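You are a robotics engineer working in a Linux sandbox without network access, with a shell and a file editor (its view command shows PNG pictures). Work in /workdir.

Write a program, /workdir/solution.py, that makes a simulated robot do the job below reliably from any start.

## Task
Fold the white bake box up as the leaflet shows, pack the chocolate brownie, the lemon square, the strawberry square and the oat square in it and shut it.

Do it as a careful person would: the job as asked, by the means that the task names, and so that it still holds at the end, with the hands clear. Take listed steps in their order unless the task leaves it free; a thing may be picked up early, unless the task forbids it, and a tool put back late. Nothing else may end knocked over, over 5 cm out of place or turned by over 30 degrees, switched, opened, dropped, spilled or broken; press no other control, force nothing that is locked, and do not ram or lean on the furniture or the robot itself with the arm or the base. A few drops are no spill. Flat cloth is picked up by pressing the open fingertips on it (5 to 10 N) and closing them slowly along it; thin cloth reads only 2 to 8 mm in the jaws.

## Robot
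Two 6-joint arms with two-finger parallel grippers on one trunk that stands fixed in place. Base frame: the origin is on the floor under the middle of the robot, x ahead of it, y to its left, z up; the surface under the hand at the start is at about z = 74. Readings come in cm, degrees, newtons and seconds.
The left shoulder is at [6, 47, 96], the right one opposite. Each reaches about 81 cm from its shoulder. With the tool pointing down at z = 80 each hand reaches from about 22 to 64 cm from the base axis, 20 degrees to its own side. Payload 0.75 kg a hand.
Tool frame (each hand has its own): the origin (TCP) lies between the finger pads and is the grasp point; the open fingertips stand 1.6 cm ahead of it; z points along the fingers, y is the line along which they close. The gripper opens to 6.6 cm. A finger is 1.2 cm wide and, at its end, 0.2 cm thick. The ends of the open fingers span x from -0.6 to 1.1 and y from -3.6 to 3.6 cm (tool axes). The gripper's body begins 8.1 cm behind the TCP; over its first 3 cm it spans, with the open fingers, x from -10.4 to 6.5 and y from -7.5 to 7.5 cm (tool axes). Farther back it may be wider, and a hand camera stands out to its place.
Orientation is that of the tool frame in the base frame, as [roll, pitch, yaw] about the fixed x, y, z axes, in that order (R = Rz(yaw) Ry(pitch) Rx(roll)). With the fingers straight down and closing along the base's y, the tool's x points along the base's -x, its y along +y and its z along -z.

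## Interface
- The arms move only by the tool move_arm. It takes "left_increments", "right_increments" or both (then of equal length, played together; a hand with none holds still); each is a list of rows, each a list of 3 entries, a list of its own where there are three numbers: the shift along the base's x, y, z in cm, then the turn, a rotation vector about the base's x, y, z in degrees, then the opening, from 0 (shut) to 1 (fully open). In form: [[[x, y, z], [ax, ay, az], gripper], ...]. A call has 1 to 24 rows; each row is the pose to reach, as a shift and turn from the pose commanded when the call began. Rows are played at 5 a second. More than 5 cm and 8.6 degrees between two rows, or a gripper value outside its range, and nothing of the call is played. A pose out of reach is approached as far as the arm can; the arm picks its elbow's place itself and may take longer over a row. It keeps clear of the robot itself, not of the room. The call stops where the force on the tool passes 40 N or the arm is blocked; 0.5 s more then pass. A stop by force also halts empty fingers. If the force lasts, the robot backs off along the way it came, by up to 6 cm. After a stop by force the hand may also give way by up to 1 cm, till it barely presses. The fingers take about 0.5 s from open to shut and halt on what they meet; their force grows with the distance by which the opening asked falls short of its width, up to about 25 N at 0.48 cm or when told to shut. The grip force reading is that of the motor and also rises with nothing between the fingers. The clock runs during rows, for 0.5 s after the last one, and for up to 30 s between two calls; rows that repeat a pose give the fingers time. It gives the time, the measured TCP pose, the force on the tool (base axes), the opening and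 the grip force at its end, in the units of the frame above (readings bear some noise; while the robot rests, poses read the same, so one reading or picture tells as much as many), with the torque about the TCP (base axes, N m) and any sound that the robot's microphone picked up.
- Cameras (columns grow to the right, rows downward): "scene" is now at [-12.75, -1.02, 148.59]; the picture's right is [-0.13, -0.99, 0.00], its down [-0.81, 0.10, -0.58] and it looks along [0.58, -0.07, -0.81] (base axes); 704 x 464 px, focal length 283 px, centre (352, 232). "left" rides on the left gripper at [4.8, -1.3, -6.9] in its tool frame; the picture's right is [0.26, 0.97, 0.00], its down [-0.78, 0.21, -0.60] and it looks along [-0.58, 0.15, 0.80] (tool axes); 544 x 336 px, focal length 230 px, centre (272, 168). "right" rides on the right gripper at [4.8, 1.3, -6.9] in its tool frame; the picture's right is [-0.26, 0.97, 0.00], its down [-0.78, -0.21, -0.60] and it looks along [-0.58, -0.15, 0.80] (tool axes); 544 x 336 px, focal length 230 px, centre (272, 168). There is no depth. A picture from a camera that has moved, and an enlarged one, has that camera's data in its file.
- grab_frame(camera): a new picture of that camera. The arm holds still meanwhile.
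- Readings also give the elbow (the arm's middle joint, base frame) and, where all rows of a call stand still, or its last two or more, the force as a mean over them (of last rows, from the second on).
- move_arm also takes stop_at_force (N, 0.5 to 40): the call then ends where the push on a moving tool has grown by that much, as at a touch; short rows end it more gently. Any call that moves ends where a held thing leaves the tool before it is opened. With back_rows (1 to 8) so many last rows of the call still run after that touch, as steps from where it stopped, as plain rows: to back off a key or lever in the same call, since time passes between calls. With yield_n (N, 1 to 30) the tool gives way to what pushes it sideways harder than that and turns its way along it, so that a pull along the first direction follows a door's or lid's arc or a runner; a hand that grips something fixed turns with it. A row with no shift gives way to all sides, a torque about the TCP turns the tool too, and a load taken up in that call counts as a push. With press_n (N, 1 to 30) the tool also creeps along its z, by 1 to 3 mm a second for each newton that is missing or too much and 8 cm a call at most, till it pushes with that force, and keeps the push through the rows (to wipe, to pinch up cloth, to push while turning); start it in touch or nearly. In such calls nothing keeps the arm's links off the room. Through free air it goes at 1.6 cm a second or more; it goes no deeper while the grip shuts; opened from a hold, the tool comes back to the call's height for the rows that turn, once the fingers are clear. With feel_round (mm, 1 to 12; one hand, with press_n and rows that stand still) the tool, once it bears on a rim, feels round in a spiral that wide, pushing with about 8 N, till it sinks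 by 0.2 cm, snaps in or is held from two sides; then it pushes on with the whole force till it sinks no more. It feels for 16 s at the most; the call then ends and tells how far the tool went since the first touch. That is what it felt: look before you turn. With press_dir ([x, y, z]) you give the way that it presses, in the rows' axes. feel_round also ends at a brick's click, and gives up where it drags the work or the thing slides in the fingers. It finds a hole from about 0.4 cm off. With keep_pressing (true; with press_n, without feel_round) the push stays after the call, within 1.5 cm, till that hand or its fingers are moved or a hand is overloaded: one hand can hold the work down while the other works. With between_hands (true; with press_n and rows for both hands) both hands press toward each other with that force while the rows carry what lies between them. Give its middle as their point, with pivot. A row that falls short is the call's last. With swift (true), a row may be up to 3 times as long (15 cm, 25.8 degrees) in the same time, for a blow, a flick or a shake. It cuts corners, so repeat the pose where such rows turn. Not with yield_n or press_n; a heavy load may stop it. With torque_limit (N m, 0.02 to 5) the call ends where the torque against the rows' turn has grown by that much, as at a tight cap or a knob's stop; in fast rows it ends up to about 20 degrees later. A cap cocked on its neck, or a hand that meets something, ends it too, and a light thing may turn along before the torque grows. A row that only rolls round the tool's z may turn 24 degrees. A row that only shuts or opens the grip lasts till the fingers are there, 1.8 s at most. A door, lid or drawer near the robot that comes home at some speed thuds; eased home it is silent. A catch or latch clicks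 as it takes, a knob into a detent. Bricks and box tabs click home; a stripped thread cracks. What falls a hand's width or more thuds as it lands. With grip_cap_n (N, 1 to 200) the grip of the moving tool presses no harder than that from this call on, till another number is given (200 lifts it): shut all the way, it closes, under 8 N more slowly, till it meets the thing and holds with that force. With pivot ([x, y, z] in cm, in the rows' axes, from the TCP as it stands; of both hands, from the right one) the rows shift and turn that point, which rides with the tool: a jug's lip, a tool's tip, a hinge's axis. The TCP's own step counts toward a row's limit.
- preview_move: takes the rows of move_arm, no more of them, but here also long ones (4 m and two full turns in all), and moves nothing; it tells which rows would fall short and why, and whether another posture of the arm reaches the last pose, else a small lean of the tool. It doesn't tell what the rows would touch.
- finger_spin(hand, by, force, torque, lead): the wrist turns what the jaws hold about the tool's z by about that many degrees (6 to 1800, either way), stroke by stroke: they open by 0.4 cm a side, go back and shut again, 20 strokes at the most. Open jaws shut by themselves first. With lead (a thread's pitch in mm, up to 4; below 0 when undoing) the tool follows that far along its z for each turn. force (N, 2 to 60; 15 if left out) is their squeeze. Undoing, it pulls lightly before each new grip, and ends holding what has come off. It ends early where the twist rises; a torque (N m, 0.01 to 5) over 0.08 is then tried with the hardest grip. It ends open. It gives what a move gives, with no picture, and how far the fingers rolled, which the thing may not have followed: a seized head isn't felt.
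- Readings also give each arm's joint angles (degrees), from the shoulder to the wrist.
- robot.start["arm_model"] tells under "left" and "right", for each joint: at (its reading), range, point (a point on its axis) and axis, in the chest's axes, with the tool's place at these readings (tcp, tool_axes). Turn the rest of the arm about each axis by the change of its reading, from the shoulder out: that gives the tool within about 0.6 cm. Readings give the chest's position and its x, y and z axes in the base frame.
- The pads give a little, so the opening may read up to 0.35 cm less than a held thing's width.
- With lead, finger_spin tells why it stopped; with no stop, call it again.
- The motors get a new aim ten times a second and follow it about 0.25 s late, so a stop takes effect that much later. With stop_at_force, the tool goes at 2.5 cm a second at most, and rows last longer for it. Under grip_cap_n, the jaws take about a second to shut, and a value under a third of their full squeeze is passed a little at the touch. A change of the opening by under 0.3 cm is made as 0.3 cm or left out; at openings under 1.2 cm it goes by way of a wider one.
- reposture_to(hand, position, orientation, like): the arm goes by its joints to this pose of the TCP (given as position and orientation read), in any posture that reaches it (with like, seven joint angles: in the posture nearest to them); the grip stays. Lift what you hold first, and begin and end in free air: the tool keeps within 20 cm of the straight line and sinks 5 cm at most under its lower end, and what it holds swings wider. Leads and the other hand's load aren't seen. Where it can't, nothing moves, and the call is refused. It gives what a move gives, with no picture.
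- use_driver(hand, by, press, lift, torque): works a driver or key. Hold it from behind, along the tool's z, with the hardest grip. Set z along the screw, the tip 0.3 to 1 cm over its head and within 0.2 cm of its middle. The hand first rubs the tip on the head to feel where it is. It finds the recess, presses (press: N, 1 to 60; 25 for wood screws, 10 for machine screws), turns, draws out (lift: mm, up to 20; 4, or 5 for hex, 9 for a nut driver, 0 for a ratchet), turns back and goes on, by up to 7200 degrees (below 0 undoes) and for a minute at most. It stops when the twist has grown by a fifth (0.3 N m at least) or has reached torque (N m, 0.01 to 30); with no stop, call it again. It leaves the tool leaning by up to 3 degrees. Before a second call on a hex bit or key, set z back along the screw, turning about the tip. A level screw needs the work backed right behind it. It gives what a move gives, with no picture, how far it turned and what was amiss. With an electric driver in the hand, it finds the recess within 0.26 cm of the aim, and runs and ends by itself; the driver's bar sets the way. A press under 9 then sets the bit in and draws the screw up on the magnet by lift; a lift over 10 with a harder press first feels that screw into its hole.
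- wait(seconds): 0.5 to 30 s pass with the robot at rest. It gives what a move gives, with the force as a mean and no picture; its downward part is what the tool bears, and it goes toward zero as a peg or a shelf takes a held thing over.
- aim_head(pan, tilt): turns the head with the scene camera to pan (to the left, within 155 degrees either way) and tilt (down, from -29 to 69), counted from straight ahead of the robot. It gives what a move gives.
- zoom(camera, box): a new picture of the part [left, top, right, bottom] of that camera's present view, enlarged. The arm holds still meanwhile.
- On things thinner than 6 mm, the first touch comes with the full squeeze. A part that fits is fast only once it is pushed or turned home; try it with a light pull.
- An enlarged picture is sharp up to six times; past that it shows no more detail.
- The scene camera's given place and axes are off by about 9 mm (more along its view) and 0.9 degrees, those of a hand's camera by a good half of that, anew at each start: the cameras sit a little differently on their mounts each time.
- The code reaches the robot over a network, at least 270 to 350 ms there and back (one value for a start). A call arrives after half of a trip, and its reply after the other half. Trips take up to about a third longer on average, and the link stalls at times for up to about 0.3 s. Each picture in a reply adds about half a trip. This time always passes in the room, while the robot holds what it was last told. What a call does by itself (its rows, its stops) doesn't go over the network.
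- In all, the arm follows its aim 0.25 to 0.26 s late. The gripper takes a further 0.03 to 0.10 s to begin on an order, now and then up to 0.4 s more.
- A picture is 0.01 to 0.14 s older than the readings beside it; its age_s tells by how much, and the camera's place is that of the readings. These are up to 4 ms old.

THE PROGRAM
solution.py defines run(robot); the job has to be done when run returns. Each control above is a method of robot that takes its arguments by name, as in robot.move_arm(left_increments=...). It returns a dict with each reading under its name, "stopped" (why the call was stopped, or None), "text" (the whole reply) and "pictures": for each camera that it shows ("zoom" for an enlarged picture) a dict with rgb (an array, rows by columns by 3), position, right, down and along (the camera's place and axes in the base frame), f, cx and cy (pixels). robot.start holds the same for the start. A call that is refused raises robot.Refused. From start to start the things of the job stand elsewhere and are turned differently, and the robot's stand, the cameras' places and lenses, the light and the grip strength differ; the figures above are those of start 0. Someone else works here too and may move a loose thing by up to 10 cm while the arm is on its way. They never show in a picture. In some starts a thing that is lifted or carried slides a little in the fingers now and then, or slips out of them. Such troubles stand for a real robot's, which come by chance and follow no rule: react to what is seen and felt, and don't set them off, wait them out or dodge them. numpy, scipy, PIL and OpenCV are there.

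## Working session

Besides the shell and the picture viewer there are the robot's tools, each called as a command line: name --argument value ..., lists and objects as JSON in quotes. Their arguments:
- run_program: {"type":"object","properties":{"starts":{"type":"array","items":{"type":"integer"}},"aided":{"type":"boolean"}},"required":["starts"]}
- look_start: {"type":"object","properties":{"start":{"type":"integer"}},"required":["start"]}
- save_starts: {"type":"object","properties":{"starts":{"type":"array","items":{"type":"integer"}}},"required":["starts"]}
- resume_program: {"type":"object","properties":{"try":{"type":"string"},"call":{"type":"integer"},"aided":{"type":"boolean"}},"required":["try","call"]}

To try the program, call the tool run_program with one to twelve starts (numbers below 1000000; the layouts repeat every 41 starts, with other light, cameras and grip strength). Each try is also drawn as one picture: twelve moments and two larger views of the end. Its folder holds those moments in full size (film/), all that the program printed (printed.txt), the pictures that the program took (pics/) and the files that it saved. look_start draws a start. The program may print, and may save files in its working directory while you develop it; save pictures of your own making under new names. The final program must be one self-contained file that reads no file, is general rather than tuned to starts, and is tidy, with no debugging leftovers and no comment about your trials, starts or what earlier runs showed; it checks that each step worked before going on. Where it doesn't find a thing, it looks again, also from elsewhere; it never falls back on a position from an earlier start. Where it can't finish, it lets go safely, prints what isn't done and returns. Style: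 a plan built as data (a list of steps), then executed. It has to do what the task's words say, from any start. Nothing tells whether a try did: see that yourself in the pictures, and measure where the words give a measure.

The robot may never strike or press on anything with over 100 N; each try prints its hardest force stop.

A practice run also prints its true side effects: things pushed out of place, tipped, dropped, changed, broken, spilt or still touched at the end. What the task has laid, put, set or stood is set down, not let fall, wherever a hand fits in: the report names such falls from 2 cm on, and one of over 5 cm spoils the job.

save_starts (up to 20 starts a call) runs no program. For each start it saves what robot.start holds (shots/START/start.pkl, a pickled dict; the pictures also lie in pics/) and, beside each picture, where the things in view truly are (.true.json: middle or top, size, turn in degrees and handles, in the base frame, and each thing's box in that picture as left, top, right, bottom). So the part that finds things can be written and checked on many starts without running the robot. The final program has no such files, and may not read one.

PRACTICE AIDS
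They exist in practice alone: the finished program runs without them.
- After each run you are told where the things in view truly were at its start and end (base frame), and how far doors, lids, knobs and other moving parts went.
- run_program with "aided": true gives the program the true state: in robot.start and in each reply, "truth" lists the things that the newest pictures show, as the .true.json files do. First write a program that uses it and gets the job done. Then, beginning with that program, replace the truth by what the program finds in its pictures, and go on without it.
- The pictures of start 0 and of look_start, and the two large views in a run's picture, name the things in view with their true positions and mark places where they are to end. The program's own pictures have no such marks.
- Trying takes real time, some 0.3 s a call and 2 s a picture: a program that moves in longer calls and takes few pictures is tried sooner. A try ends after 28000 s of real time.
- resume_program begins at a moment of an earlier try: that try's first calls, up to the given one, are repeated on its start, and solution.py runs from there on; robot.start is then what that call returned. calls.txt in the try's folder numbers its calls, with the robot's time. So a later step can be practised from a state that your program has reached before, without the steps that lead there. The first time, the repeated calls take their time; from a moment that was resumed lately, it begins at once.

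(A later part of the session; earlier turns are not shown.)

```bash
cd /workdir; cat src/a_base.py src/b_box.py
```

```text
"""Fold the white bake box, pack the four cakes in it and shut it.

Lengths are in cm, forces in N, joint values and rotation vectors in radians,
all other angles in degrees.
"""
from contextlib import suppress
from dataclasses import dataclass, field, replace

import cv2
import numpy as np
from scipy.spatial.transform import Rotation

TABLE = 74.0
UP = np.array([0.0, 0.0, 1.0])


class Trouble(Exception):
    """A step has not worked."""


# --------------------------------------------------------------------------
# Rotations
# --------------------------------------------------------------------------

def unit(v):
    return v / (np.linalg.norm(v, axis=-1, keepdims=True) + 1e-12)


def rotation(vector):
    return Rotation.from_rotvec(vector).as_matrix()


def rotation_vector(R):
    return Rotation.from_matrix(R).as_rotvec()


def turn(axis, degrees):
    return rotation(unit(np.asarray(axis, float)) * np.radians(degrees))


def angle_between(A, B):
    return np.degrees(np.linalg.norm(rotation_vector(A @ B.T)))


def about_y(a):
    c, s = np.cos(a), np.sin(a)
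    return np.array([[c, 0, s], [0, 1, 0], [-s, 0, c]])


def about_z(a):
    c, s = np.cos(a), np.sin(a)
    return np.array([[c, -s, 0], [s, c, 0], [0, 0, 1]])


def heading(degrees):
    return about_z(np.radians(degrees))[:, 0]


def bearing(v):
    return np.degrees(np.arctan2(v[1], v[0]))


def pointing_down(closing):
    """The tool's axes with the fingers straight down and closing along a level direction."""
    return np.column_stack([np.cross(UP, closing), closing, -UP])


def leaning(toward, degrees):
    """The turn that carries the wrist over toward a level direction."""
    return turn(np.cross(UP, toward), degrees)


# --------------------------------------------------------------------------
# The arms
# --------------------------------------------------------------------------

SIDE = {"left": 1, "right": -1}
UPPER_ARM, ELBOW_OFFSET, FOREARM, HAND = 30.585, np.radians(11.23), 30.0, 19.97
JOINT_LOW = np.radians([-175, -104, 2, -175, -105, -175])
JOINT_HIGH = np.radians([175, 70, 178, 175, 126, 175])
FULL_GAP = 6.6


def shoulder(hand):
    return np.array([6.0, 47.0 * SIDE[hand], 96.0])


def chain(hand, q):
    """The TCP, the tool's axes, and each joint's axis and a point on it."""
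    s, root = SIDE[hand], shoulder(hand)
    waist = about_z(-s * q[0])
    elbow = root + waist @ about_y(q[1] + ELBOW_OFFSET)[:, 2] * UPPER_ARM
    forearm = waist @ about_y(q[1] + q[2])
    wrist = elbow + forearm[:, 2] * FOREARM
    rolled = forearm @ about_z(-s * q[3])
    R = rolled @ about_y(q[4]) @ about_z(-s * q[5])
    axes = np.array([-s * UP, waist[:, 1], waist[:, 1], -s * forearm[:, 2], rolled[:, 1], -s * R[:, 2]])
    return wrist + R[:, 2] * HAND, R, axes, np.array([root, root, elbow, wrist, wrist, wrist])


def forward(hand, q):
    return chain(hand, q)[:2]


def inverse(hand, p, R, near=np.array([0, 0, 0, 0, 1.5, 0])):
    """The joint values for a tool pose, with the elbow up and the wrist nearest to a posture."""
    s, d = SIDE[hand], p - R[:, 2] * HAND - shoulder(hand)
    span = np.clip(np.linalg.norm(d), 1.0, UPPER_ARM + FOREARM - 1e-3)
    slope = np.arctan2(np.hypot(d[0], d[1]), d[2])
    q1 = -s * np.arctan2(d[1], d[0])
    q2 = slope - np.arccos((UPPER_ARM ** 2 + span ** 2 - FOREARM ** 2) / (2 * UPPER_ARM * span)) - ELBOW_OFFSET
    q3 = slope + np.arccos((FOREARM ** 2 + span ** 2 - UPPER_ARM ** 2) / (2 * FOREARM * span)) - q2
    M = (about_z(-s * q1) @ about_y(q2 + q3)).T @ R
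    bend, roll, spin = np.arccos(np.clip(M[2, 2], -1, 1)), np.arctan2(M[1, 2], M[0, 2]), np.arctan2(M[2, 1], -M[2, 0])
    wrists = np.array([[-s * roll, bend, -s * spin], [-s * (roll + np.pi), -bend, -s * (spin + np.pi)]])
    change = (wrists - near[3:] + np.pi) % (2 * np.pi) - np.pi
    return np.r_[q1, q2, q3, near[3:] + change[np.argmin(np.abs(change).sum(1))]]


def gravity_torques(hand, q):
    """What the links' weight puts on each joint, in N m."""
    tcp, _, axes, points = chain(hand, q)
    root, elbow, wrist = points[1:4]
    links = [(0.79, root + 0.7 * (elbow - root), 2), (0.32, elbow + 0.35 * (wrist - elbow), 3),
             (0.41, elbow + 0.83 * (wrist - elbow), 4), (0.115, wrist + 0.23 * (tcp - wrist), 5),
             (0.6, wrist + 0.65 * (tcp - wrist), 6)]
    torques = np.zeros(6)
    for mass, middle, joints in links:
        torques[:joints] -= 0.0981 * mass * np.cross(axes, middle - points)[:joints, 2]
    return torques


def fingertip(side, width):
    """A fingertip (side -1 or 1), or the point between them (0), in the tool's frame."""
    return np.array([0.25, side * width / 2, 1.6])


def finger_edges(side):
    """Points along the four edges of a finger (or of both, shut: side 0), from its tip, in the tool's axes."""
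    return np.array([(x * (0.6 + 0.25 * h), y * (0.2 + 0.38 * h) * (y * side >= 0), -h)
                     for h in np.arange(0, 5.5, 0.1) for x in (-1, 1) for y in (-1, 1)])


def hand_spheres(hand, width):
    """Balls (x, y, z, radius) that fill the gripper above its fingers, in the tool's frame."""
    balls = [(0, y, -9.8, 2.5) for y in (-5.4, -2.7, 0, 2.7, 5.4)]
    balls += [(0.2, s * (width / 2 + 1.3), -5.6, 2.4) for s in (-1, 1)]
    balls += [(0, 0, -13, 4), (0, 0, -16.5, 3.6), (0, 0, -20, 3.8), (-7.8, 0, -10.6, 3.2), (-4.2, 0, -12.5, 2.4),
              (5.0, -1.3 * SIDE[hand], -7.4, 1.8)]
    return np.array(balls, float)


def finger_spheres(width):
    return np.array([(0.25, s * (width / 2 + 0.5 * r), z, r) for s in (-1, 1)
                     for z, r in ((1.0, 0.6), (-0.2, 1.0), (-1.7, 1.5), (-3.4, 2.0))])


def arm_spheres(hand, q, width):
    """Balls that fill a whole arm, in the base frame; the fingers' eight come first."""
    tcp, R, _, points = chain(hand, q)
    balls = np.vstack([finger_spheres(width), hand_spheres(hand, width)])
    balls[:, :3] = balls[:, :3] @ R.T + tcp
    links = [np.c_[np.linspace(a, b, 8), np.full(8, r)] for a, b, r in ((*points[2:4], 4.0), (*points[1:3], 5.0))]
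    return np.vstack([balls, *links])


# --------------------------------------------------------------------------
# The box: x runs across it, y from its front to the lid, the origin lies
# under the middle of its floor
# --------------------------------------------------------------------------

CARD = 0.3


@dataclass
class Panel:
    """A part of the flat blank."""
    parent: str     # the panel that it hangs on
    crease: tuple   # the middle of that crease
    out: tuple      # the way from the crease to the panel's far edge
    outline: list
    cut: list       # which sides of the outline are cut edges

    def __post_init__(self):
        self.crease, self.out = np.array([*self.crease, 0.0]), np.array([*self.out, 0.0])
        self.outline = np.array(self.outline, float)
        self.axis = np.cross(self.out, UP)
        self.length = ((self.outline - self.crease[:2]) @ self.out[:2]).max()
        self.hull = cv2.convexHull(np.float32(self.outline))[:, 0].astype(float)

    def beyond(self, points):
        """How far points of the panel's plane lie outside it; less than zero inside."""
        out = unit(np.roll(self.hull, -1, 0) - self.hull)[:, ::-1] * [1, -1]
        return ((points[:, None, :2] - self.hull) * out).sum(2).max(1)


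def blank_panels():
    def whole(half):
        return half + [(-x, y) for x, y in half[::-1]]

    inner = [(7.9, -14.25), (7.65, -18.9), (6.2, -18.9), (6.0, -19.2), (3.0, -19.2), (2.8, -18.9)]
    panels = {
        "floor": Panel(None, (0, 0), (0, 1), whole([(8.15, -8.65), (8.15, 8.65)]), []),
        "front wall": Panel("floor", (0, -8.65), (0, -1), whole([(8.3, -8.65), (8.3, -13.55)]), [0, 2]),
        "wall top": Panel("front wall", (0, -13.55), (0, -1), whole([(7.9, -13.55), (7.9, -14.25)]), []),
        "inner wall": Panel("wall top", (0, -14.25), (0, -1), whole(inner), [0, 1, 3, 5, 7, 9, 10]),
        "back wall": Panel("floor", (0, 8.65), (0, 1), whole([(8.15, 8.65), (8.15, 13.65)]), [0, 2]),
        "lid": Panel("back wall", (0, 13.65), (0, 1), whole([(7.75, 13.65), (7.75, 29.95)]), []),
        "lid flap": Panel("lid", (0, 29.95), (0, 1), whole([(7.25, 29.95), (6.05, 34.05)]), [0, 1, 2]),
    }
    side = [(8.15, -8.4), (13, -8.4), (13, 8.4), (8.15, 8.4)]
    front_ear = [(8.5, -8.4), (8.5, -14.25), (11.9, -14.25), (12.85, -12.2), (12.85, -8.4)]
    back_ear = [(8.5, 8.4), (8.5, 14.1), (11.9, 14.1), (12.85, 12.1), (12.85, 8.4)]
    wing = [(7.75, 14.3), (8.6, 14.4), (9.3, 14.9), (10.3, 15.9), (11.8, 18.8), (11.8, 27.7), (7.75, 29.3)]
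    for name, s in (("left", -1), ("right", 1)):
        flip = np.array([s, 1])
        panels[f"{name} side"] = Panel("floor", (8.15 * s, 0), (s, 0), side * flip, [1])
        panels[f"{name} front ear"] = Panel(f"{name} side", (10.7 * s, -8.4), (0, -1), front_ear * flip, [0, 1, 2, 3])
        panels[f"{name} back ear"] = Panel(f"{name} side", (10.7 * s, 8.4), (0, 1), back_ear * flip, [0, 1, 2, 3])
        panels[f"{name} lid wing"] = Panel("lid", (7.75 * s, 23.2), (s, 0), wing * flip, [2, 3, 4, 5])
    return panels


def cut_edge_points(spacing=0.35):
    """Points along the blank's cut edges and slots: place, outward direction and panel number."""
    points = []
    for number, panel in enumerate(PANELS.values()):
        for k in panel.cut:
            a, b = panel.outline[k], panel.outline[(k + 1) % len(panel.outline)]
            length = np.linalg.norm(b - a)
            out = np.array([b[1] - a[1], a[0] - b[0]]) / length
            out *= np.sign(out @ (a - panel.outline.mean(0)))
            for u in np.linspace(0.2, length - 0.2, max(2, int(length / spacing))):
                points.append((*(a + (b - a) * u / length), 0, *out, 0, number))
    for x in np.arange(3.0, 6.1, spacing):
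        points += [(s * x, y, 0, 0, out, 0, 0) for s in (-1, 1) for y, out in ((-7.7, -1), (-8.15, 1))]
    points = np.array(points)
    return points[:, :3], points[:, 3:6], points[:, 6].astype(int)


def lineage(name):
    return [name] + lineage(PANELS[name].parent) if name else []


PANELS = blank_panels()
NUMBER = {name: k for k, name in enumerate(PANELS)}
CARRIES = np.array([[other in lineage(name) for other in PANELS] for name in PANELS])
EDGE_POINT, EDGE_OUT, EDGE_PANEL = cut_edge_points()


def panel_frames(folds):
    """Each panel's turn and shift from the flat blank's mid-plane into the box's frame."""
    R, t = np.tile(np.eye(3), (len(PANELS), 1, 1)), np.tile(UP * CARD / 2, (len(PANELS), 1))
    bends = rotation(np.array([p.axis for p in PANELS.values()]) * np.radians(folds)[:, None])
    for k, panel in enumerate(PANELS.values()):
        if panel.parent:
            j = NUMBER[panel.parent]
            R[k], t[k] = R[j] @ bends[k], t[j] + R[j] @ (panel.crease - bends[k] @ panel.crease)
    return R, t


def hidden_by_panels(points, owners, eye, frames):
    hidden = np.zeros(len(points), bool)
    for k, (panel, R, t) in enumerate(zip(PANELS.values(), *frames)):
        a, b = (eye - t) @ R, (points - t) @ R
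        crossing = np.flatnonzero((a[2] * b[:, 2] < 0) & (owners != k))
        at = a[:2] + (b[crossing, :2] - a[:2]) * (a[2] / (a[2] - b[crossing, 2]))[:, None]
        hidden[crossing] |= panel.beyond(at) < 0
    return hidden
```

```bash
cd /workdir; cat src/d_rig.py src/e_work.py
```

```text
# --------------------------------------------------------------------------
# Moving the arms
# --------------------------------------------------------------------------

STIFFNESS = np.array([155, 286, 450, 68, 76, 40])        # of the joints, N m per radian
FRICTION = np.array([0.13, 0.45, 0.42, 0.15, 0.2, 0.12])  # how far they lag, degrees


@dataclass
class Pose:
    """Where a fingertip (side -1 or 1) or the point between the two (0) is to be."""
    tip: np.ndarray
    R: np.ndarray
    gap: float = FULL_GAP   # the opening that is asked for
    side: int = 0
    width: float = None     # the opening to expect, where the fingers meet something
    push: np.ndarray = field(default_factory=lambda: np.zeros(3))

    @property
    def opening(self):
        return self.gap if self.width is None else self.width

    @property
    def tcp(self):
        return self.tip - self.R @ fingertip(self.side, self.opening)

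    def but(self, **changes):
        return replace(self, **changes)

    def shifted(self, by):
        return replace(self, tip=self.tip + by)

    def toward(self, goal, share):
        """The pose that share of the way to the goal; the goal's fingertip goes straight."""
        def blend(a, b):
            return a + (b - a) * share

        start = self.tcp + self.R @ fingertip(goal.side, self.opening)
        gap = blend(self.gap, goal.gap) if self.gap and goal.gap else goal.gap
        return Pose(blend(start, goal.tip), rotation(rotation_vector(goal.R @ self.R.T) * share) @ self.R, gap,
                    goal.side, blend(self.opening, goal.opening), blend(self.push, goal.push))


class Arm:
    """One arm's readings and commands. Commands lead the wanted pose by what the joints lag and sag."""

    def __init__(self, hand, sight, reply):
        self.hand, self.sight = hand, sight
        self.direction, self.extra, self.trim = np.zeros(6), np.zeros(6), np.zeros((2, 6))
        self.read(reply)
        self.anchor(FULL_GAP)

    def read(self, reply):
        R = Rotation.from_euler("xyz", reply[f"{self.hand}_orientation"], degrees=True).as_matrix()
        joints = np.radians(np.delete(reply[f"{self.hand}_joint angles"], 2))
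        self.q_read = inverse(self.hand, np.array(reply[f"{self.hand}_position"]), R, joints)
        self.width, self.grip = reply[f"{self.hand}_width"], reply[f"{self.hand}_gripper_force"]
        self.force = np.array(reply[f"{self.hand}_ft_force"])

    @property
    def q(self):
        return self.q_read + self.sight.offsets(self.hand)

    def now(self, side=0):
        tcp, R = forward(self.hand, self.q)
        return Pose(tcp + R @ fingertip(side, self.width), R, self.width, side)

    def anchor(self, gap):
        """Start anew from where the arm stands, when its last command is not known."""
        self.wanted, self.q_wanted, self.adrift = self.now().but(gap=gap, width=self.width), self.q, True
        self.command = forward(self.hand, self.q_read)

    def command_for(self, pose):
        """The TCP pose to command next in order to come to a pose."""
        q = inverse(self.hand, pose.tcp, pose.R, self.q_wanted)
        reversal = 0.005 if pose.push.any() else 0.0005
        direction = np.clip(self.direction + (q - self.q_wanted) / reversal, -1, 1)
        self.direction, self.extra = direction, self.extra * (direction * self.direction > 0)
        self.wanted, self.q_wanted = pose, q
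        weight, (_, _, axes, points) = gravity_torques(self.hand, q), chain(self.hand, q)
        load = np.cross(axes, (pose.tip - points) / 100) @ pose.push
        lag = np.radians(FRICTION + [0, 0.09 * abs(weight - load)[1], 0, 0, 0, 0]) + self.trim[0]
        lag *= np.interp(np.linalg.norm(pose.push), [0, 12], [1, 0.35])
        lead = lag * self.direction + self.trim[1] + self.extra + (load - weight) / STIFFNESS
        lead[1] += np.radians(0.075 * (weight[1] - 5.6))
        return forward(self.hand, q - self.sight.offsets(self.hand) + lead)

    def learn(self, q_before):
        """After a move through free air, correct the lead by a part of what was missed."""
        moved = abs(self.q - q_before) > np.radians(1.0)
        self.trim += 0.15 * moved * np.clip(self.q_wanted - self.q, -0.01, 0.01) * [self.direction, np.ones(6)]

    def make_up(self):
        """Let the next command make up for what the joints have missed."""
        missed = self.q_wanted - self.q
        self.extra = (self.extra + missed) * (missed * self.direction > 0)
        self.q_wanted = self.q

    def side_force(self):
        """The force across the fingers, told from how far the wrist is bent out of its command."""
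        q, (tcp, R, axes, points) = self.q_read, chain(self.hand, self.q)
        bent = inverse(self.hand, *self.command, q) - q - np.radians(FRICTION) * self.direction - self.trim[1]
        torques = STIFFNESS * bent + gravity_torques(self.hand, self.q)
        levers = np.cross(axes, (tcp + R @ fingertip(0, 0) - points) / 100)
        return -np.linalg.solve([levers[3], levers[4], R[:, 2]], [torques[3], torques[4], 0])


class Rig:
    """The robot's controls, in true coordinates."""

    def __init__(self, robot):
        self.robot, self.sight, self.reply = robot, Sight(), robot.start
        self.arms = {hand: Arm(hand, self.sight, robot.start) for hand in SIDE}

    def take(self, reply):
        self.reply = reply
        for arm in self.arms.values():
            arm.read(reply)
        return reply

    def shot(self, hand=None):
        camera = hand or "scene"
        return Shot(self.robot.grab_frame(camera=camera)["pictures"][camera], hand, self.arms)

    def close_up(self, overview, points):
        """An enlarged scene picture that shows these points."""
        R, p = self.sight.camera(overview)
        uv, size = overview.pixels((points - p) @ R), np.array(overview.grey.shape[::-1])
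        half = size * min(0.5, max(((uv.max(0) - uv.min(0)) / 2 + 6) / size))
        middle = np.clip((uv.max(0) + uv.min(0)) / 2, half, size - half)
        reply = self.robot.zoom(camera="scene", box=[*(middle - half), *(middle + half)])
        return Shot(reply["pictures"]["zoom"], None, self.arms)

    def settle(self, hand):
        """Make an arm's commanded pose known again. It has to be in free air."""
        arm = self.arms[hand]
        if arm.adrift:
            p, R = forward(hand, arm.q_read)
            angles = Rotation.from_matrix(R).as_euler("xyz", degrees=True)
            self.take(self.robot.reposture_to(hand=hand, position=list(p), orientation=list(angles),
                                              like=self.reply[f"{hand}_joint angles"]))
            arm.anchor(arm.wanted.gap)
            arm.command, arm.adrift = (p, R), False

    def move(self, paths, step=2.5, spin=6.0, jaw=3.0, hold=1, free=False, **options):
        """Take one or both hands through lists of poses.

        A row shifts by at most step, turns by at most spin and changes the opening by at most jaw.
        """
        arms = [self.arms[hand] for hand in paths]
        before, rows = [arm.q for arm in arms], [[(*arm.command, None) for arm in arms]]
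        for goals in zip(*paths.values()):
            starts = [arm.wanted for arm in arms]
            count = max(max(np.linalg.norm(a.tcp - b.tcp) / step, angle_between(a.R, b.R) / spin,
                            abs(a.opening - b.opening) / jaw, np.linalg.norm(a.push - b.push) / 8, 0.1)
                        for a, b in zip(starts, goals))
            for share in np.linspace(0, 1, int(np.ceil(count)) + 1)[1:]:
                poses = [a.toward(b, share) for a, b in zip(starts, goals)]
                rows += self.split(rows[-1], [(*arm.command_for(pose), pose.gap) for arm, pose in zip(arms, poses)])
            for arm, goal in zip(arms, goals):
                arm.wanted = goal
        rows = rows[1:] + rows[-1:] * hold
        for first in range(0, len(rows), 24):
            self.play(arms, rows[first:first + 24], options)
        if free:
            for arm, q in zip(arms, before):
                arm.learn(q)

    @staticmethod
    def split(last, row):
        """Rows that lead on to the given one within the limits of a row."""
        count = int(np.ceil(max(max(np.linalg.norm(b[0] - a[0]) / 4.9, angle_between(a[1], b[1]) / 8.4, 0.1)
                                for a, b in zip(last, row))))
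        return [[(a[0] + (b[0] - a[0]) * u, rotation(rotation_vector(b[1] @ a[1].T) * u) @ a[1], b[2])
                 for a, b in zip(last, row)] for u in np.linspace(0, 1, count + 1)[1:]]

    def play(self, arms, rows, options):
        increments = {}
        for arm, own in zip(arms, zip(*rows)):
            p0, R0 = arm.command
            increments[f"{arm.hand}_increments"] = [
                [list(p - p0), list(np.degrees(rotation_vector(R @ R0.T))), float(np.clip(gap / FULL_GAP, 0, 1))]
                for p, R, gap in own]
            arm.command = own[-1][:2]
        reply = self.take(self.robot.move_arm(**increments, **options))
        if reply["stopped"] or "as far as" in reply["text"]:
            for arm, (_, _, gap) in zip(arms, rows[-1]):
                arm.anchor(gap)
                arm.adrift = "is now the measured one" not in reply["text"]
            raise Trouble(f"a move ended early ({reply['stopped'] or 'out of reach'})")


# --------------------------------------------------------------------------
# The bench
# --------------------------------------------------------------------------

PLATFORM_FRONT, PLATFORM_TOP = 16.5, 83.3
REST = {hand: Pose(np.array([24.0, 58.0 * s, 101.0]), pointing_down(heading(90 + 32 * s)), FULL_GAP)
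        for hand, s in SIDE.items()}


def posture(hand, pose):
    """The joint values for a pose, with the hand not flipped over."""
    q = inverse(hand, pose.tcp, pose.R, np.array([0, 0, 0, 0, 1.5, 0]))
    if q[4] < 0:
        q[3:] = (np.array([q[3] + np.pi, -q[4], q[5] + np.pi]) + np.pi) % (2 * np.pi) - np.pi
    return q


def slack(hand, pose):
    """How far (degrees) the arm stays from its joints' ends and from a straight wrist in a pose."""
    q = posture(hand, pose)
    if np.linalg.norm(forward(hand, q)[0] - pose.tcp) > 0.05:
        return -30.0
    return np.degrees(min(*(q - JOINT_LOW), *(JOINT_HIGH - q), q[2] - 0.4, q[4] - 0.25, 2.5 - abs(q[3])))


class Bench:
    def __init__(self, robot):
        self.rig = Rig(robot)
        self.sight, self.arms = self.rig.sight, self.rig.arms
        self.overview = None

    # ---- the box's frame

    def axes(self):
        return about_z(np.radians(self.sight.place[2]))

    def at(self, x, y, z=0.0):
        return np.array([*self.sight.place[:2], TABLE]) + self.axes() @ [x, y, z]

    def way(self, x, y):
        return self.axes() @ [x, y, 0.0]

    def on(self, name, point, folds={}):
        """A point of a panel (given on the flat blank) and the panel's axes, as it stands or with other folds."""
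        angles = [folds.get(other, self.sight.fold(other)) for other in PANELS]
        R, t = (part[NUMBER[name]] for part in panel_frames(angles))
        return self.at(*(R @ point + t)), self.axes() @ R

    def corners(self):
        return np.array([self.at(*(R @ [*corner, 0] + t)) for panel, R, t in
                         zip(PANELS.values(), *panel_frames(self.sight.folds)) for corner in panel.hull])

    def clearance(self, hand, pose, but=()):
        """How far the gripper's body stays from the box in a pose, leaving some panels aside."""
        balls = hand_spheres(hand, pose.opening)
        middles, gaps = (balls[:, :3] @ pose.R.T + pose.tcp - self.at(0, 0)) @ self.axes(), []
        for (name, panel), R, t in zip(PANELS.items(), *panel_frames(self.sight.folds)):
            if not set(lineage(name)) & set(but):
                local = (middles - t) @ R
                gaps.append(np.hypot(np.maximum(panel.beyond(local), 0), local[:, 2]) - balls[:, 3])
        return np.min(gaps) - CARD / 2

    # ---- moving

    def move(self, hand, *poses, **options):
        self.rig.move({hand: poses}, **options)

    def home_in(self, hand, within=0.2):
        """Bring a hand that bears little or no load closer to where it was sent."""
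        arm = self.arms[hand]
        for _ in range(3):
            if np.linalg.norm(arm.now().tcp - arm.wanted.tcp) > within:
                arm.make_up()
                self.move(hand, arm.wanted)

    def travel(self, hand, goal, height=None):
        """Go up, over by the joints and down to a pose."""
        arm, height = self.arms[hand], height or self.corners()[:, 2].max() - TABLE + 3
        start, arm.extra = arm.wanted.but(push=np.zeros(3)), np.zeros(6)
        top = max(TABLE + height, min(start.tip[2], goal.tip[2]))
        start, over = (pose.shifted(UP * max(0.0, top - pose.tip[2])) for pose in (start, goal))
        if arm.adrift:
            self.move(hand, start)
            self.rig.settle(hand)
        a, b = inverse(hand, start.tcp, start.R, arm.q_wanted), posture(hand, over)
        path = []
        for share in np.linspace(0, 1, int(np.degrees(abs(b - a).max()) / 6) + 2):
            tcp, R = forward(hand, a + (b - a) * share)
            tip = tcp + R @ fingertip(0, 0)
            tip[2] = max(tip[2], min(top, start.tip[2], over.tip[2]))
            path.append(Pose(tip, R, goal.gap if share > 0.3 else start.gap))
        self.move(hand, *path, goal, step=4.5, spin=8.0, hold=2, free=True)

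    # ---- looking

    def look(self, hand=None):
        shot = self.rig.shot(hand) if hand else self.rig.close_up(self.overview, self.corners())
        self.last_shot = shot
        return self.sight.see(shot)

    def find_box(self):
        self.rig.take(self.rig.robot.aim_head(pan=0, tilt=52))
        for hand in SIDE:
            self.travel(hand, REST[hand], 24)
        self.overview = self.rig.shot()
        self.sight.search(self.overview)
        if not self.look():
            raise Trouble("the box was not found")

    def viewpoints(self, hand, count):
        """Varied poses from which a hand's camera sees much of the blank's outline."""
        lens = Shot(self.rig.robot.start["pictures"][hand], hand, {h: Arm(h, self.sight, self.rig.robot.start) for h in SIDE})
        edges = np.array([self.at(*point) for point in EDGE_POINT])
        random, poses = np.random.default_rng(1), []
        for _ in range(4000):
            R = leaning(heading(random.uniform(0, 360)), random.uniform(0, 35)) @ pointing_down(heading(random.uniform(0, 360)))
            pose = Pose(np.array([random.uniform(24, 48), random.uniform(-25, 55), TABLE + random.uniform(7, 17)]), R)
            seen = ((edges - pose.tcp) @ R - lens.p) @ lens.R
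            uv = lens.pixels(seen)
            shown = (uv > 10).all(1) & (uv < [534, 115]).all(1) & (seen[:, 2] < 40)
            if shown.sum() < 110 or slack(hand, pose) < 6:
                continue
            balls = arm_spheres(hand, posture(hand, pose), FULL_GAP)
            if (balls[:, 0] + balls[:, 3]).max() < 54 and (balls[:21, 0] - balls[:21, 3]).min() > PLATFORM_FRONT + 2:
                poses.append(pose)
        joints = np.array([posture(hand, pose) for pose in poses]) * [3, 2, 2, 1.5, 1.5, 1]
        chosen = [0]
        while len(chosen) < min(count, len(poses)):
            chosen.append(np.argmax(np.linalg.norm(joints[:, None] - joints[chosen], axis=2).min(1)))
        return [poses[k] for k in sorted(chosen, key=lambda k: joints[k, 5])]

    def calibrate(self):
        """Learn the arms' and cameras' errors from views of the flat blank."""
        shots, fresh = [self.last_shot], Sight()
        fresh.expect_place(self.sight.place, 2.0)
        for hand in SIDE:
            for pose in self.viewpoints(hand, 10):
                self.travel(hand, pose, 12)
                if self.look(hand):
                    shots.append(self.last_shot)
            self.travel(hand, REST[hand], 24)
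        self.sight.x, self.sight.P, _ = fresh.refine(shots, self.sight.x)

    # ---- sliding the box

    def slide(self, hand, goal, spot, force=18):
        """Press both fingertips on a spot of the box and take it to a place (x, y, yaw).

        The box only turns with the fingers while it slides, so a short way is made longer by a detour.
        """
        start = self.sight.place
        spare = max(0.0, abs(goal[2] - start[2]) / 1.5 - np.linalg.norm((goal - start)[:2])) / 2
        places = [start, (start + goal) / 2 + [0, spare, 0], goal]

        def pose_at(place):
            box = about_z(np.radians(place[2]))
            return Pose(np.array([*place[:2], TABLE]) + box @ [*spot, CARD], pointing_down(-box[:, 0]))

        poses = [pose_at(place) for place in places]
        self.travel(hand, poses[0].shifted(UP * 3))
        self.move(hand, poses[0].shifted(UP * 0.3), poses[0].but(push=-force * UP), step=1.2)
        path = []
        for a, b in zip(poses, poses[1:]):
            push = force * (0.45 * unit(b.tip - a.tip) - UP)
            path += [a.but(push=push), b.but(push=push)]
        self.move(hand, *path, poses[-1].but(push=-force * UP), step=1.5, spin=3, hold=2)
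        state(self, 'slid', hand)
        self.move(hand, poses[-1].shifted(UP * 0.5), poses[-1].shifted(UP * 8))
        self.sight.expect_place(goal, 1.0)
```

```bash
cd /workdir; cat src/f_fold.py; echo ------; cat src/dev.py
```

```text
# --------------------------------------------------------------------------
# Folding
# --------------------------------------------------------------------------

def best_closing(hand, along, poses_for):
    """Of the two ways round that the fingers can close along a line, the one that suits the arm."""
    return max((along, -along), key=lambda c: min(slack(hand, pose) for pose in poses_for(c)))


def sine(degrees):
    return np.sin(np.radians(degrees))


def cosine(degrees):
    return np.cos(np.radians(degrees))


@dataclass
class Lever:
    """One finger stands on the box a little inside a crease; the other bears on the panel beyond it.

    While the hand rolls over the standing finger, the panel's edge clings to the other one's pad.
    Once the panel stands steeply enough to the pad, it slides, and closing the fingers folds it on.
    """
    middle: np.ndarray    # of the crease
    out: np.ndarray
    length: float
    start: float
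    inset: float
    side: int = 1         # which finger stands
    skew: float = 0.0     # how far the hand leans along the crease, to keep its wrist bent
    SLIDES = 55

    def clinging(self, roll):
        rise = sine(self.start) + self.inset / self.length * sine(roll)
        return max(self.start, roll + np.degrees(np.arcsin(min(sine(self.SLIDES + 1), rise))))

    def farthest(self, roll):
        if self.clinging(roll) - roll < self.SLIDES:
            return self.clinging(roll)
        return roll + np.degrees(np.arccos(max(-1.0, (0.45 - self.inset * cosine(roll)) / self.length)))

    def flattening(self, angle):
        """The roll at which the free fingertip bears on a panel that is folded far over."""
        radius = self.length - 0.9
        return bearing([self.inset + radius * cosine(angle), radius * sine(angle)])

    def width(self, roll, angle):
        """The opening that holds the panel at an angle."""
        if angle - roll < 90:
            return self.inset * cosine(roll) + self.length * cosine(angle - roll) + CARD / 2 * sine(angle - roll)
        return (self.inset * sine(angle) + CARD / 2) / sine(angle - roll)

    def pose(self, roll, angle=None, press=0.0):
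        """The hand at a roll, open or holding the panel at an angle."""
        raised = CARD / 2 + 0.2 * sine(max(roll, 0)) + 0.6 * sine(abs(self.skew)) * cosine(roll)
        R = leaning(-self.out, roll) @ turn(self.out, self.skew) @ pointing_down(-self.side * self.out)
        pose = Pose(self.middle - self.out * self.inset + UP * raised, R, side=self.side, push=-press * UP)
        if angle is None:
            return pose
        width = min(FULL_GAP, self.width(roll, angle))
        return pose.but(width=width, gap=width - 1.3 * (angle - roll < self.SLIDES))


def lever_for(bench, crease, edge_panel, edge, side=1, skew=0.0):
    panel = PANELS[crease]
    middle, out = bench.at(*panel.crease[:2], CARD / 2), bench.way(*panel.out[:2])
    chord = bench.on(edge_panel, edge)[0] - middle
    reach, rise = chord @ out, chord[2]
    inset = min(4.6, FULL_GAP - 0.45 - max(reach, 0) - 0.04 * rise)
    return Lever(middle, out, np.hypot(reach, rise), bearing([reach, rise]), inset, side, skew)


def widest_roll(bench, hand, lever, crease, goal):
    """How far the hand can roll before the arm runs out of reach or the gripper meets the box."""
    for roll in range(42, 20, -2):
        poses = [lever.pose(0), lever.pose(roll / 2), lever.pose(roll, min(goal, lever.farthest(roll)))]
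        if min(slack(hand, pose) for pose in poses) > 3 and bench.clearance(hand, poses[-1], [crease]) > 0.3:
            break
    return roll


def stroke(bench, hand, crease, edge_panel, edge, goal, tilt=-3.0):
    """Lever a panel toward an angle."""
    arm = bench.arms[hand]
    options = [lever_for(bench, crease, edge_panel, edge, side, skew) for skew in (0, -5, 5, -10, 10, -14, 14)
               for side in (-1, 1)]
    lever = max(options, key=lambda option: min(6, *(slack(hand, option.pose(roll)) for roll in range(0, 41, 8))))
    bench.travel(hand, lever.pose(0).shifted(UP * 7))
    bench.check(hand)
    lever = lever_for(bench, crease, edge_panel, edge, lever.side, lever.skew)
    roll, first = widest_roll(bench, hand, lever, crease, goal), min(0.0, 0.15 * lever.start + tilt)
    wanted = np.interp(lever.start, [10, 45], [26, 19])
    stand = lever.pose(first)
    bench.move(hand, stand.shifted(UP * 1.5), stand.shifted(UP * 0.8), step=2, hold=2)
    bench.home_in(hand, 0.25)
    bench.move(hand, stand.shifted(UP * 0.1), lever.pose(first, press=wanted + 3), step=0.9, hold=2)
    miss = (arm.now(lever.side).tip - stand.tip) * [1, 1, 0]
    lever.inset -= miss @ lever.out
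    lever.middle += miss - lever.out * (miss @ lever.out)

    def press():
        return np.clip(-arm.wanted.push[2] + 0.7 * (wanted - arm.force[2]), wanted - 6, wanted + 14)

    with suppress(Trouble):
        bench.move(hand, lever.pose(first, lever.start, press()), jaw=0.4, hold=4, grip_cap_n=13)
        for reached in np.linspace(0, roll, 5)[1:]:
            angle = min(goal, lever.clinging(reached))
            bench.move(hand, lever.pose(reached, angle, press()), spin=3, jaw=0.3, hold=0,
                       grip_cap_n=18 if lever.start < 4 else 9)
            if lever.start < 12 and arm.width < lever.width(reached, angle) - 1.1:
                break
        state(bench, f'{AB(crease)} k{lever.skew} {lever.start:.0f} r{reached:.0f} {angle:.0f} w{lever.width(reached, angle):.2f}', hand)
        last = min(goal, lever.farthest(reached), reached + 108)
        while angle + 1 < last and arm.width < lever.width(reached, angle) + 0.35:
            angle = min(angle + 20, last)
            bench.move(hand, lever.pose(reached, angle, press()), jaw=0.35, hold=2, grip_cap_n=14)
            state(bench, f' to {angle:.0f} w{lever.width(reached, angle):.2f}', hand)
        if angle + 1 < goal and lever.inset > lever.length + 0.3:
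            path = [lever.pose(min(reached, lever.flattening(a)), a, press()) for a in np.linspace(angle, goal, 6)]
            bench.move(hand, *path, spin=4, jaw=0.4, hold=2, grip_cap_n=14)
            state(bench, ' flat', hand)
            bench.move(hand, *path[::-1], lever.pose(reached, 110, press()), spin=5, jaw=0.5, hold=0)
    with suppress(Trouble):
        reached = np.degrees(np.arcsin(arm.now().R[:, 2] @ lever.out))
        eased = lever.pose(reached, press=9).but(gap=arm.width + 0.3)
        bench.move(hand, eased, eased, lever.pose(0.7 * reached, press=9), lever.pose(2, press=6), jaw=0.45, hold=0)
    bench.move(hand, lever.pose(2).shifted(UP * 0.8), lever.pose(0).shifted(UP * 7))


def hands_apart(poses):
    """The gap between the two arms in these poses."""
    a, b = (arm_spheres(hand, posture(hand, pose), pose.opening) for hand, pose in poses.items())
    return (np.linalg.norm(a[:, None, :3] - b[:, :3], axis=2) - a[:, None, 3] - b[:, 3]).min()


def other(hand):
    return "left" if hand == "right" else "right"


def holding_pose(bench, hand, spot, others):
    """How a hand best presses both fingertips on a flat spot while the other goes through some poses."""
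    def merit(pose):
        return min(slack(hand, pose) / 3, bench.clearance(hand, pose), 4,
                   *(hands_apart({hand: pose, other(hand): working}) for working in others))

    poses = []
    for lean in (15, 25, 35, 42):
        for toward in map(heading, SIDE[hand] * np.arange(60, 151, 15)):
            for s in (-1, 1):
                R = leaning(toward, lean) @ pointing_down(s * np.cross(UP, toward))
                poses.append(Pose(spot + UP * (CARD + 0.6 * sine(lean)), R))
    best = max(poses, key=merit)
    log('holder', merit(best), best.R[:, 2], best.R[:, 0])
    return best


def hold_down(bench, hand, pose, force=22):
    bench.travel(hand, pose.shifted(UP * 4))
    bench.move(hand, pose.shifted(UP * 0.3), pose.but(push=-force * UP), step=1.2, hold=2)


def let_go(bench, hand):
    pose = bench.arms[hand].wanted.but(push=np.zeros(3))
    bench.move(hand, pose.shifted(UP * 0.6), pose.shifted(UP * 6), step=2)
    bench.travel(hand, REST[hand])


def flank(R, direction, height):
    """How far a finger stands out from its pad's middle in a direction, at a height over its tip."""
    x, y, _ = abs(direction @ R)
    return x * (0.6 + 0.25 * height) + y * (0.2 + 0.38 * height)


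def sweep_poses(bench, name, R, angles):
    """The shut fingers, upright, as they push a panel that hangs on a flat one through these angles."""
    panel, poses = PANELS[name], []
    middle, out = bench.at(*panel.crease[:2], CARD / 2), bench.way(*panel.out[:2])
    for angle in angles:
        top = panel.length * sine(angle)
        z = top - 1.1 * sine(max(90, angle))
        at_face = (z * cosine(angle) + CARD / 2) / sine(angle) + flank(R, out, 0)
        at_edge = panel.length * cosine(angle) + CARD / 2 * sine(angle) + flank(R, out, top - z)
        poses.append(Pose(middle + out * max(at_face, at_edge) + UP * z, R, 0.0))
    return poses


def sweep(bench, name, R, goal, force):
    start, out = bench.sight.fold(name), bench.way(*PANELS[name].out[:2])
    poses = sweep_poses(bench, name, R, [start, *np.linspace(start + 15, goal, 11)])
    low = min(1.4, poses[0].tip[2] - TABLE - 0.7) * (start < 65)
    before = poses[0].shifted(out * (0.8 + 0.38 * low) - UP * low)
    bench.travel("left", before.shifted(UP * 3))
    bench.move("left", before, hold=2)
    bench.home_in("left", 0.3)
    bench.move("left", *poses[1:6], hold=0)
    bench.move("left", *poses[6:], poses[-1].but(push=-force * (out * sine(goal) - UP * cosine(goal))), hold=3)
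    back = sweep_poses(bench, name, R, np.linspace(goal, 70, 7))
    bench.move("left", *back, back[-1].shifted(out * 0.5 + UP * 4))


def touching(bench, name, spot, folds, R, side):
    """A finger (or both, shut: side 0) as it bears on a panel's outer face, its tip over a spot of the panel."""
    point, axes = bench.on(name, [*spot, 0], folds)
    local = finger_edges(side) @ R.T @ axes
    over = PANELS[name].beyond(local + [*spot, 0]) <= 0
    return Pose(point - axes[:, 2] * (local[over, 2].max() + CARD / 2), R, FULL_GAP * abs(side), side)


def ear_poses(bench, name, angles, pinch):
    """A finger takes an ear round its crease.

    At first that is the outer finger, low down, where it hardly bends the side wall. To pinch, it is the
    inner one, and the outer one backs the side wall up.
    """
    panel = PANELS[name]
    sign, wall = int(np.sign(panel.crease[0])), min(bench.sight.fold(panel.parent), 84)
    inward, poses = bench.way(-sign, 0), []
    for angle in angles:
        radius = np.interp(angle, [0, 90], [3.8, 3.2 if pinch else 2.4])
        spot = (sign * (10.4 if pinch else 9.4), panel.crease[1] + panel.out[1] * radius)
        folds = {name: angle, panel.parent: wall}
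        pose = touching(bench, name, spot, folds, pointing_down(sign * inward), sign if pinch else -sign)
        if pinch:
            behind = bench.on(panel.parent, [sign * 13, panel.crease[1], -CARD / 2], folds)[0]
            pose.gap = min(FULL_GAP, (pose.tip - behind) @ inward + np.interp(angle, [70, 95, 115], [1.5, 0.6, 0]))
        poses.append(pose)
    return poses


def fold_ear(bench, name, goal):
    start = bench.sight.fold(name)
    pinch = start > 35
    goal = goal if pinch else 105
    poses = ear_poses(bench, name, np.linspace(start, goal, 11), pinch)
    before = poses[0].shifted(-1.3 * bench.on(name, PANELS[name].crease)[1][:, 2] * [1, 1, 0])
    bench.travel("left", before.shifted(UP * 5))
    bench.move("left", before, step=1.5, hold=2)
    bench.home_in("left", 0.3)
    bench.move("left", *poses[:6], jaw=0.6, hold=0, grip_cap_n=15)
    bench.move("left", *poses[6:], jaw=0.6, hold=2, grip_cap_n=15)
    back = ear_poses(bench, name, np.linspace(goal, 0.59 * goal - 22, 5), pinch)
    bench.move("left", *back, back[-1].shifted(UP * 5), jaw=0.8)


def pinch(bench, name, inset, gap):
    """Close the upright fingers on a wall, with the inner one standing on the floor."""
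    levers = [replace(lever_for(bench, name, name, PANELS[name].crease, side), inset=inset) for side in (-1, 1)]
    lever = max(levers, key=lambda option: slack("left", option.pose(0)))
    stand = lever.pose(0, press=12)
    bench.travel("left", lever.pose(0).shifted(UP * 9))
    bench.move("left", lever.pose(0).shifted(UP * 0.8), hold=2)
    bench.home_in("left")
    bench.move("left", stand, step=1.5)
    bench.move("left", stand.but(gap=gap), jaw=0.4, hold=3, grip_cap_n=9)
    state(bench, ' pinch', 'left'); peek(bench,'pinch',bench.at(0,-8,6),8,None)
    bench.move("left", stand, lever.pose(0).shifted(UP * 0.8), lever.pose(0).shifted(UP * 9), jaw=0.6)
------

import pickle, builtins, os
np.set_printoptions(precision=2,suppress=True,linewidth=170)
_log=open('log.txt','w')
def log(*a,**k): builtins.print(*a,**k,file=_log,flush=True)
class Spy:
    def __init__(s,robot,n=0): s.r=robot; s.n=n; s.start=robot.start; s.Refused=robot.Refused; s.truth={}; s.note(robot.start)
    def note(s,r):
        for t in r.get('truth',[]): s.truth[t['name'].replace('white bake box','').strip() or 'box']=t
    def __getattr__(s,k):
        def f(**a):
            r=getattr(s.r,k)(**a); s.n+=k!='preview_move'; s.note(r)
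            ex=[l for l in r['text'].split('\n') if not l.startswith(('time','left_','right_','chest','head','left joints','right joints'))]
            ex=[l for l in ex if not l.startswith('stops so far')]
            if ex and k not in('grab_frame','zoom'): log('  !!',s.n,' '.join(ex)[:200])
            return r
        return f
AB=lambda k:''.join(w[0] for w in k.split()) if k!='lid' else k
def tangles(B): return {k:t['now'] for k,t in B.rig.robot.truth.items() if 'now' in t}
def state(B,tag='',h=None):
    T=B.rig.robot.truth; b=T.get('box'); s=''
    if h:
        a=B.arms[h]; n=a.now(a.wanted.side); RB=B.axes()
        f=lambda v,p:','.join('%.*f'%(p,x) for x in v); s='tip %s e %s w%.2f g%.0f F%s'%(f((n.tip-B.at(0,0))@RB,1),f((n.tcp-a.wanted.tcp)@RB,1),a.width,a.grip,f(np.array(B.rig.reply[h+'_ft_force'])@RB,0))
    if b: s+=' box %s%s'%(','.join('%.1f'%x for x in np.r_[b['centre'][:2],b['yaw']]-B.sight.place),' z%.1f t%d'%(b['centre'][2],b['tilt']) if b['tilt'] or b['centre'][2]>74.25 else '')
    now={AB(k):round(v) for k,v in tangles(B).items()}; old=getattr(B,'_old',{}); B._old=now
    log(B.rig.robot.n,tag,s,' '.join('%s=%d'%(k,v) for k,v in now.items() if v!=old.get(k,0)))
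def cheat(B,place=False):
    if MOCK: return
    for k,v in tangles(B).items(): B.sight.expect_fold(k,v,.3)
def save(B,name):
    r=B.rig.robot; B.rig.robot=None; rep=B.rig.reply; B.rig.reply={k:v for k,v in rep.items() if k!='pictures'}
    D=dict(B={k:v for k,v in vars(B).items() if k not in('rig','sight','arms','overview','last_shot') and not callable(v)},sight=vars(B.sight),arms={h:{k:(vars(v) if k=='wanted' else v) for k,v in vars(a).items() if k!='sight'} for h,a in B.arms.items()},overview=vars(B.overview),n=r.n,truth=r.truth)
    pickle.dump(D,open(name+'.pkl','wb')); B.rig.robot=r; log('SAVED',name,'call',r.n)
def jt(B,h):
    a=B.arms[h]; tcp,R,ax,pt=chain(h,a.q_read); r=B.rig.reply
    return -(np.cross(ax,(tcp-pt)/100)@r[h+'_ft_force']+ax@r[h+'_torque'])
def restore(B,path):
    D=pickle.load(open('/workdir/runs/'+path+'.pkl','rb')); vars(B).update(D['B']); vars(B.sight).update(D['sight'])
    for h,a in D['arms'].items(): 
        if a['trim'].shape[0]==3: t=a['trim']; a['trim']=np.array([t[2]-t[0],t[2]+t[0]])/2; a['direction']=a['direction']*1.
        a.pop('side_force',0); a.setdefault('extra',np.zeros(6)); vars(B.arms[h]).update(a); B.arms[h].wanted=Pose(**a['wanted'])
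    B.overview=Shot.__new__(Shot); vars(B.overview).update(D['overview']); B.rig.robot.n=D['n']; B.rig.robot.truth={**D['truth'],**B.rig.robot.truth}
def observe(B,tip,toward,lean=35,h='right'):
    R=leaning(-toward,lean)@pointing_down(np.cross(UP,toward)*1.0)
    if (R[:,0]@toward)>0: R=leaning(-toward,lean)@pointing_down(-np.cross(UP,toward))
    B.travel(h,Pose(np.array(tip,float),R),14)
def peek(B,name,target,size=5,h='right'):
    L=vars(Spy).get('L') or {}; Spy.L=L
    if h and h not in L: L[h]=B.rig.shot(h)
    lens=L[h] if h else B.overview
    if h: lens.arms={k:(a.q_read,a.width) for k,a in B.arms.items()}
    R,p=B.sight.camera(lens); s=(target-p)@R; uv=lens.pixels(s); W,H=lens.grey.shape[::-1]; hw=min(W/2,size*lens.f/s[2]); half=np.array([hw,hw*H/W]); uv=np.clip(uv,half,[W,H]-half)
    im=B.rig.robot.zoom(camera=h or 'scene',box=[*(uv-half),*(uv+half)])['pictures']['zoom']['rgb'].copy()
    cv2.putText(im,name,(4,22),0,.8,(0,255,0),2); B._pk=getattr(B,'_pk',0)+1; cv2.imwrite('pk%02d.png'%B._pk,im[...,::-1])
def keep(B,tag,h=None):
    shot=B.rig.shot(h) if h else B.rig.close_up(B.overview,B.corners())
    os.makedirs('keep',exist_ok=True)
    pickle.dump(dict(shot={k:v for k,v in vars(shot).items() if k not in('grey','blocked')},x=B.sight.x,P=B.sight.P,truth=B.rig.robot.truth),open('keep/%03d_%s_%s.pkl'%(B.rig.robot.n,tag,h),'wb'))
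def sync(B,s=.7): cheat(B); B.sight.expect_place(B.sight.place,s)
def run(robot):
    B=Bench(Spy(robot))
    try: main(B)
    except Exception:
        import traceback; log(' | '.join(l.strip()[-90:] for l in traceback.format_exc().split('\n') if 'File' in l or not l.startswith(' '))[-500:])
        if os.getcwd()=='/tmp/mock': raise
        state(B,'crash')
JR=[]
_play=Rig.play
def _p(s,arms,rows,o):
    try: _play(s,arms,rows,o)
    finally:
        for a in arms:
            tcp,R,ax,pt=chain(a.hand,a.q_read); r=s.reply; h=a.hand
            JR.append(dict(n=s.robot.n,h=h,q=a.q_read,qc=inverse(h,*a.command,a.q_read),t=-(np.cross(ax,(tcp-pt)/100)@r[h+'_ft_force']+ax@r[h+'_torque']),d=a.direction,push=a.wanted.push,g=gravity_torques(h,a.q),trim=a.trim.copy()))
        pickle.dump(JR,open('jr.pkl','wb'))
Rig.play=_p
MOCK=os.getcwd()=='/tmp/mock'
def _check(B,h):
    if MOCK: return
    shot=B.rig.shot(h); os.makedirs('keep',exist_ok=True)
    pickle.dump(dict(shot={k:v for k,v in vars(shot).items() if k not in('grey','blocked')},x=B.sight.x.copy(),P=B.sight.P.copy(),truth=dict(B.rig.robot.truth)),open('keep/%03d_%s.pkl'%(B.rig.robot.n,h),'wb'))
    cheat(B); b=B.rig.robot.truth.get('box')
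    if b and hasattr(B,'gauge'): B.sight.expect_place(np.r_[b['centre'][:2],b['yaw']]+B.gauge,.15)
    else: B.sight.expect_place(B.sight.place,.6)
    ok=B.sight.see(shot)
    if not ok: log('  look failed',shot.found)
Bench.check=_check
def gauge(B):
    b=B.rig.robot.truth.get('box'); B.gauge=(B.sight.place-np.r_[b['centre'][:2],b['yaw']])*[1,1,0] if b else np.zeros(3)

def crease(B,h,name,ep,edge,target,tries=7,goal=None):
    for k in range(tries):
        stroke(B,h,name,ep,np.array([*edge,0.]),goal or (target+7)/.59,-3)
        B.check(h); a=lever_for(B,name,ep,np.array([*edge,0.])).start; state(B,' rest %.0f'%a)
        if os.getcwd()=='/tmp/mock': break
        if a>target-4: break
    else: raise Trouble('crease '+name)
```

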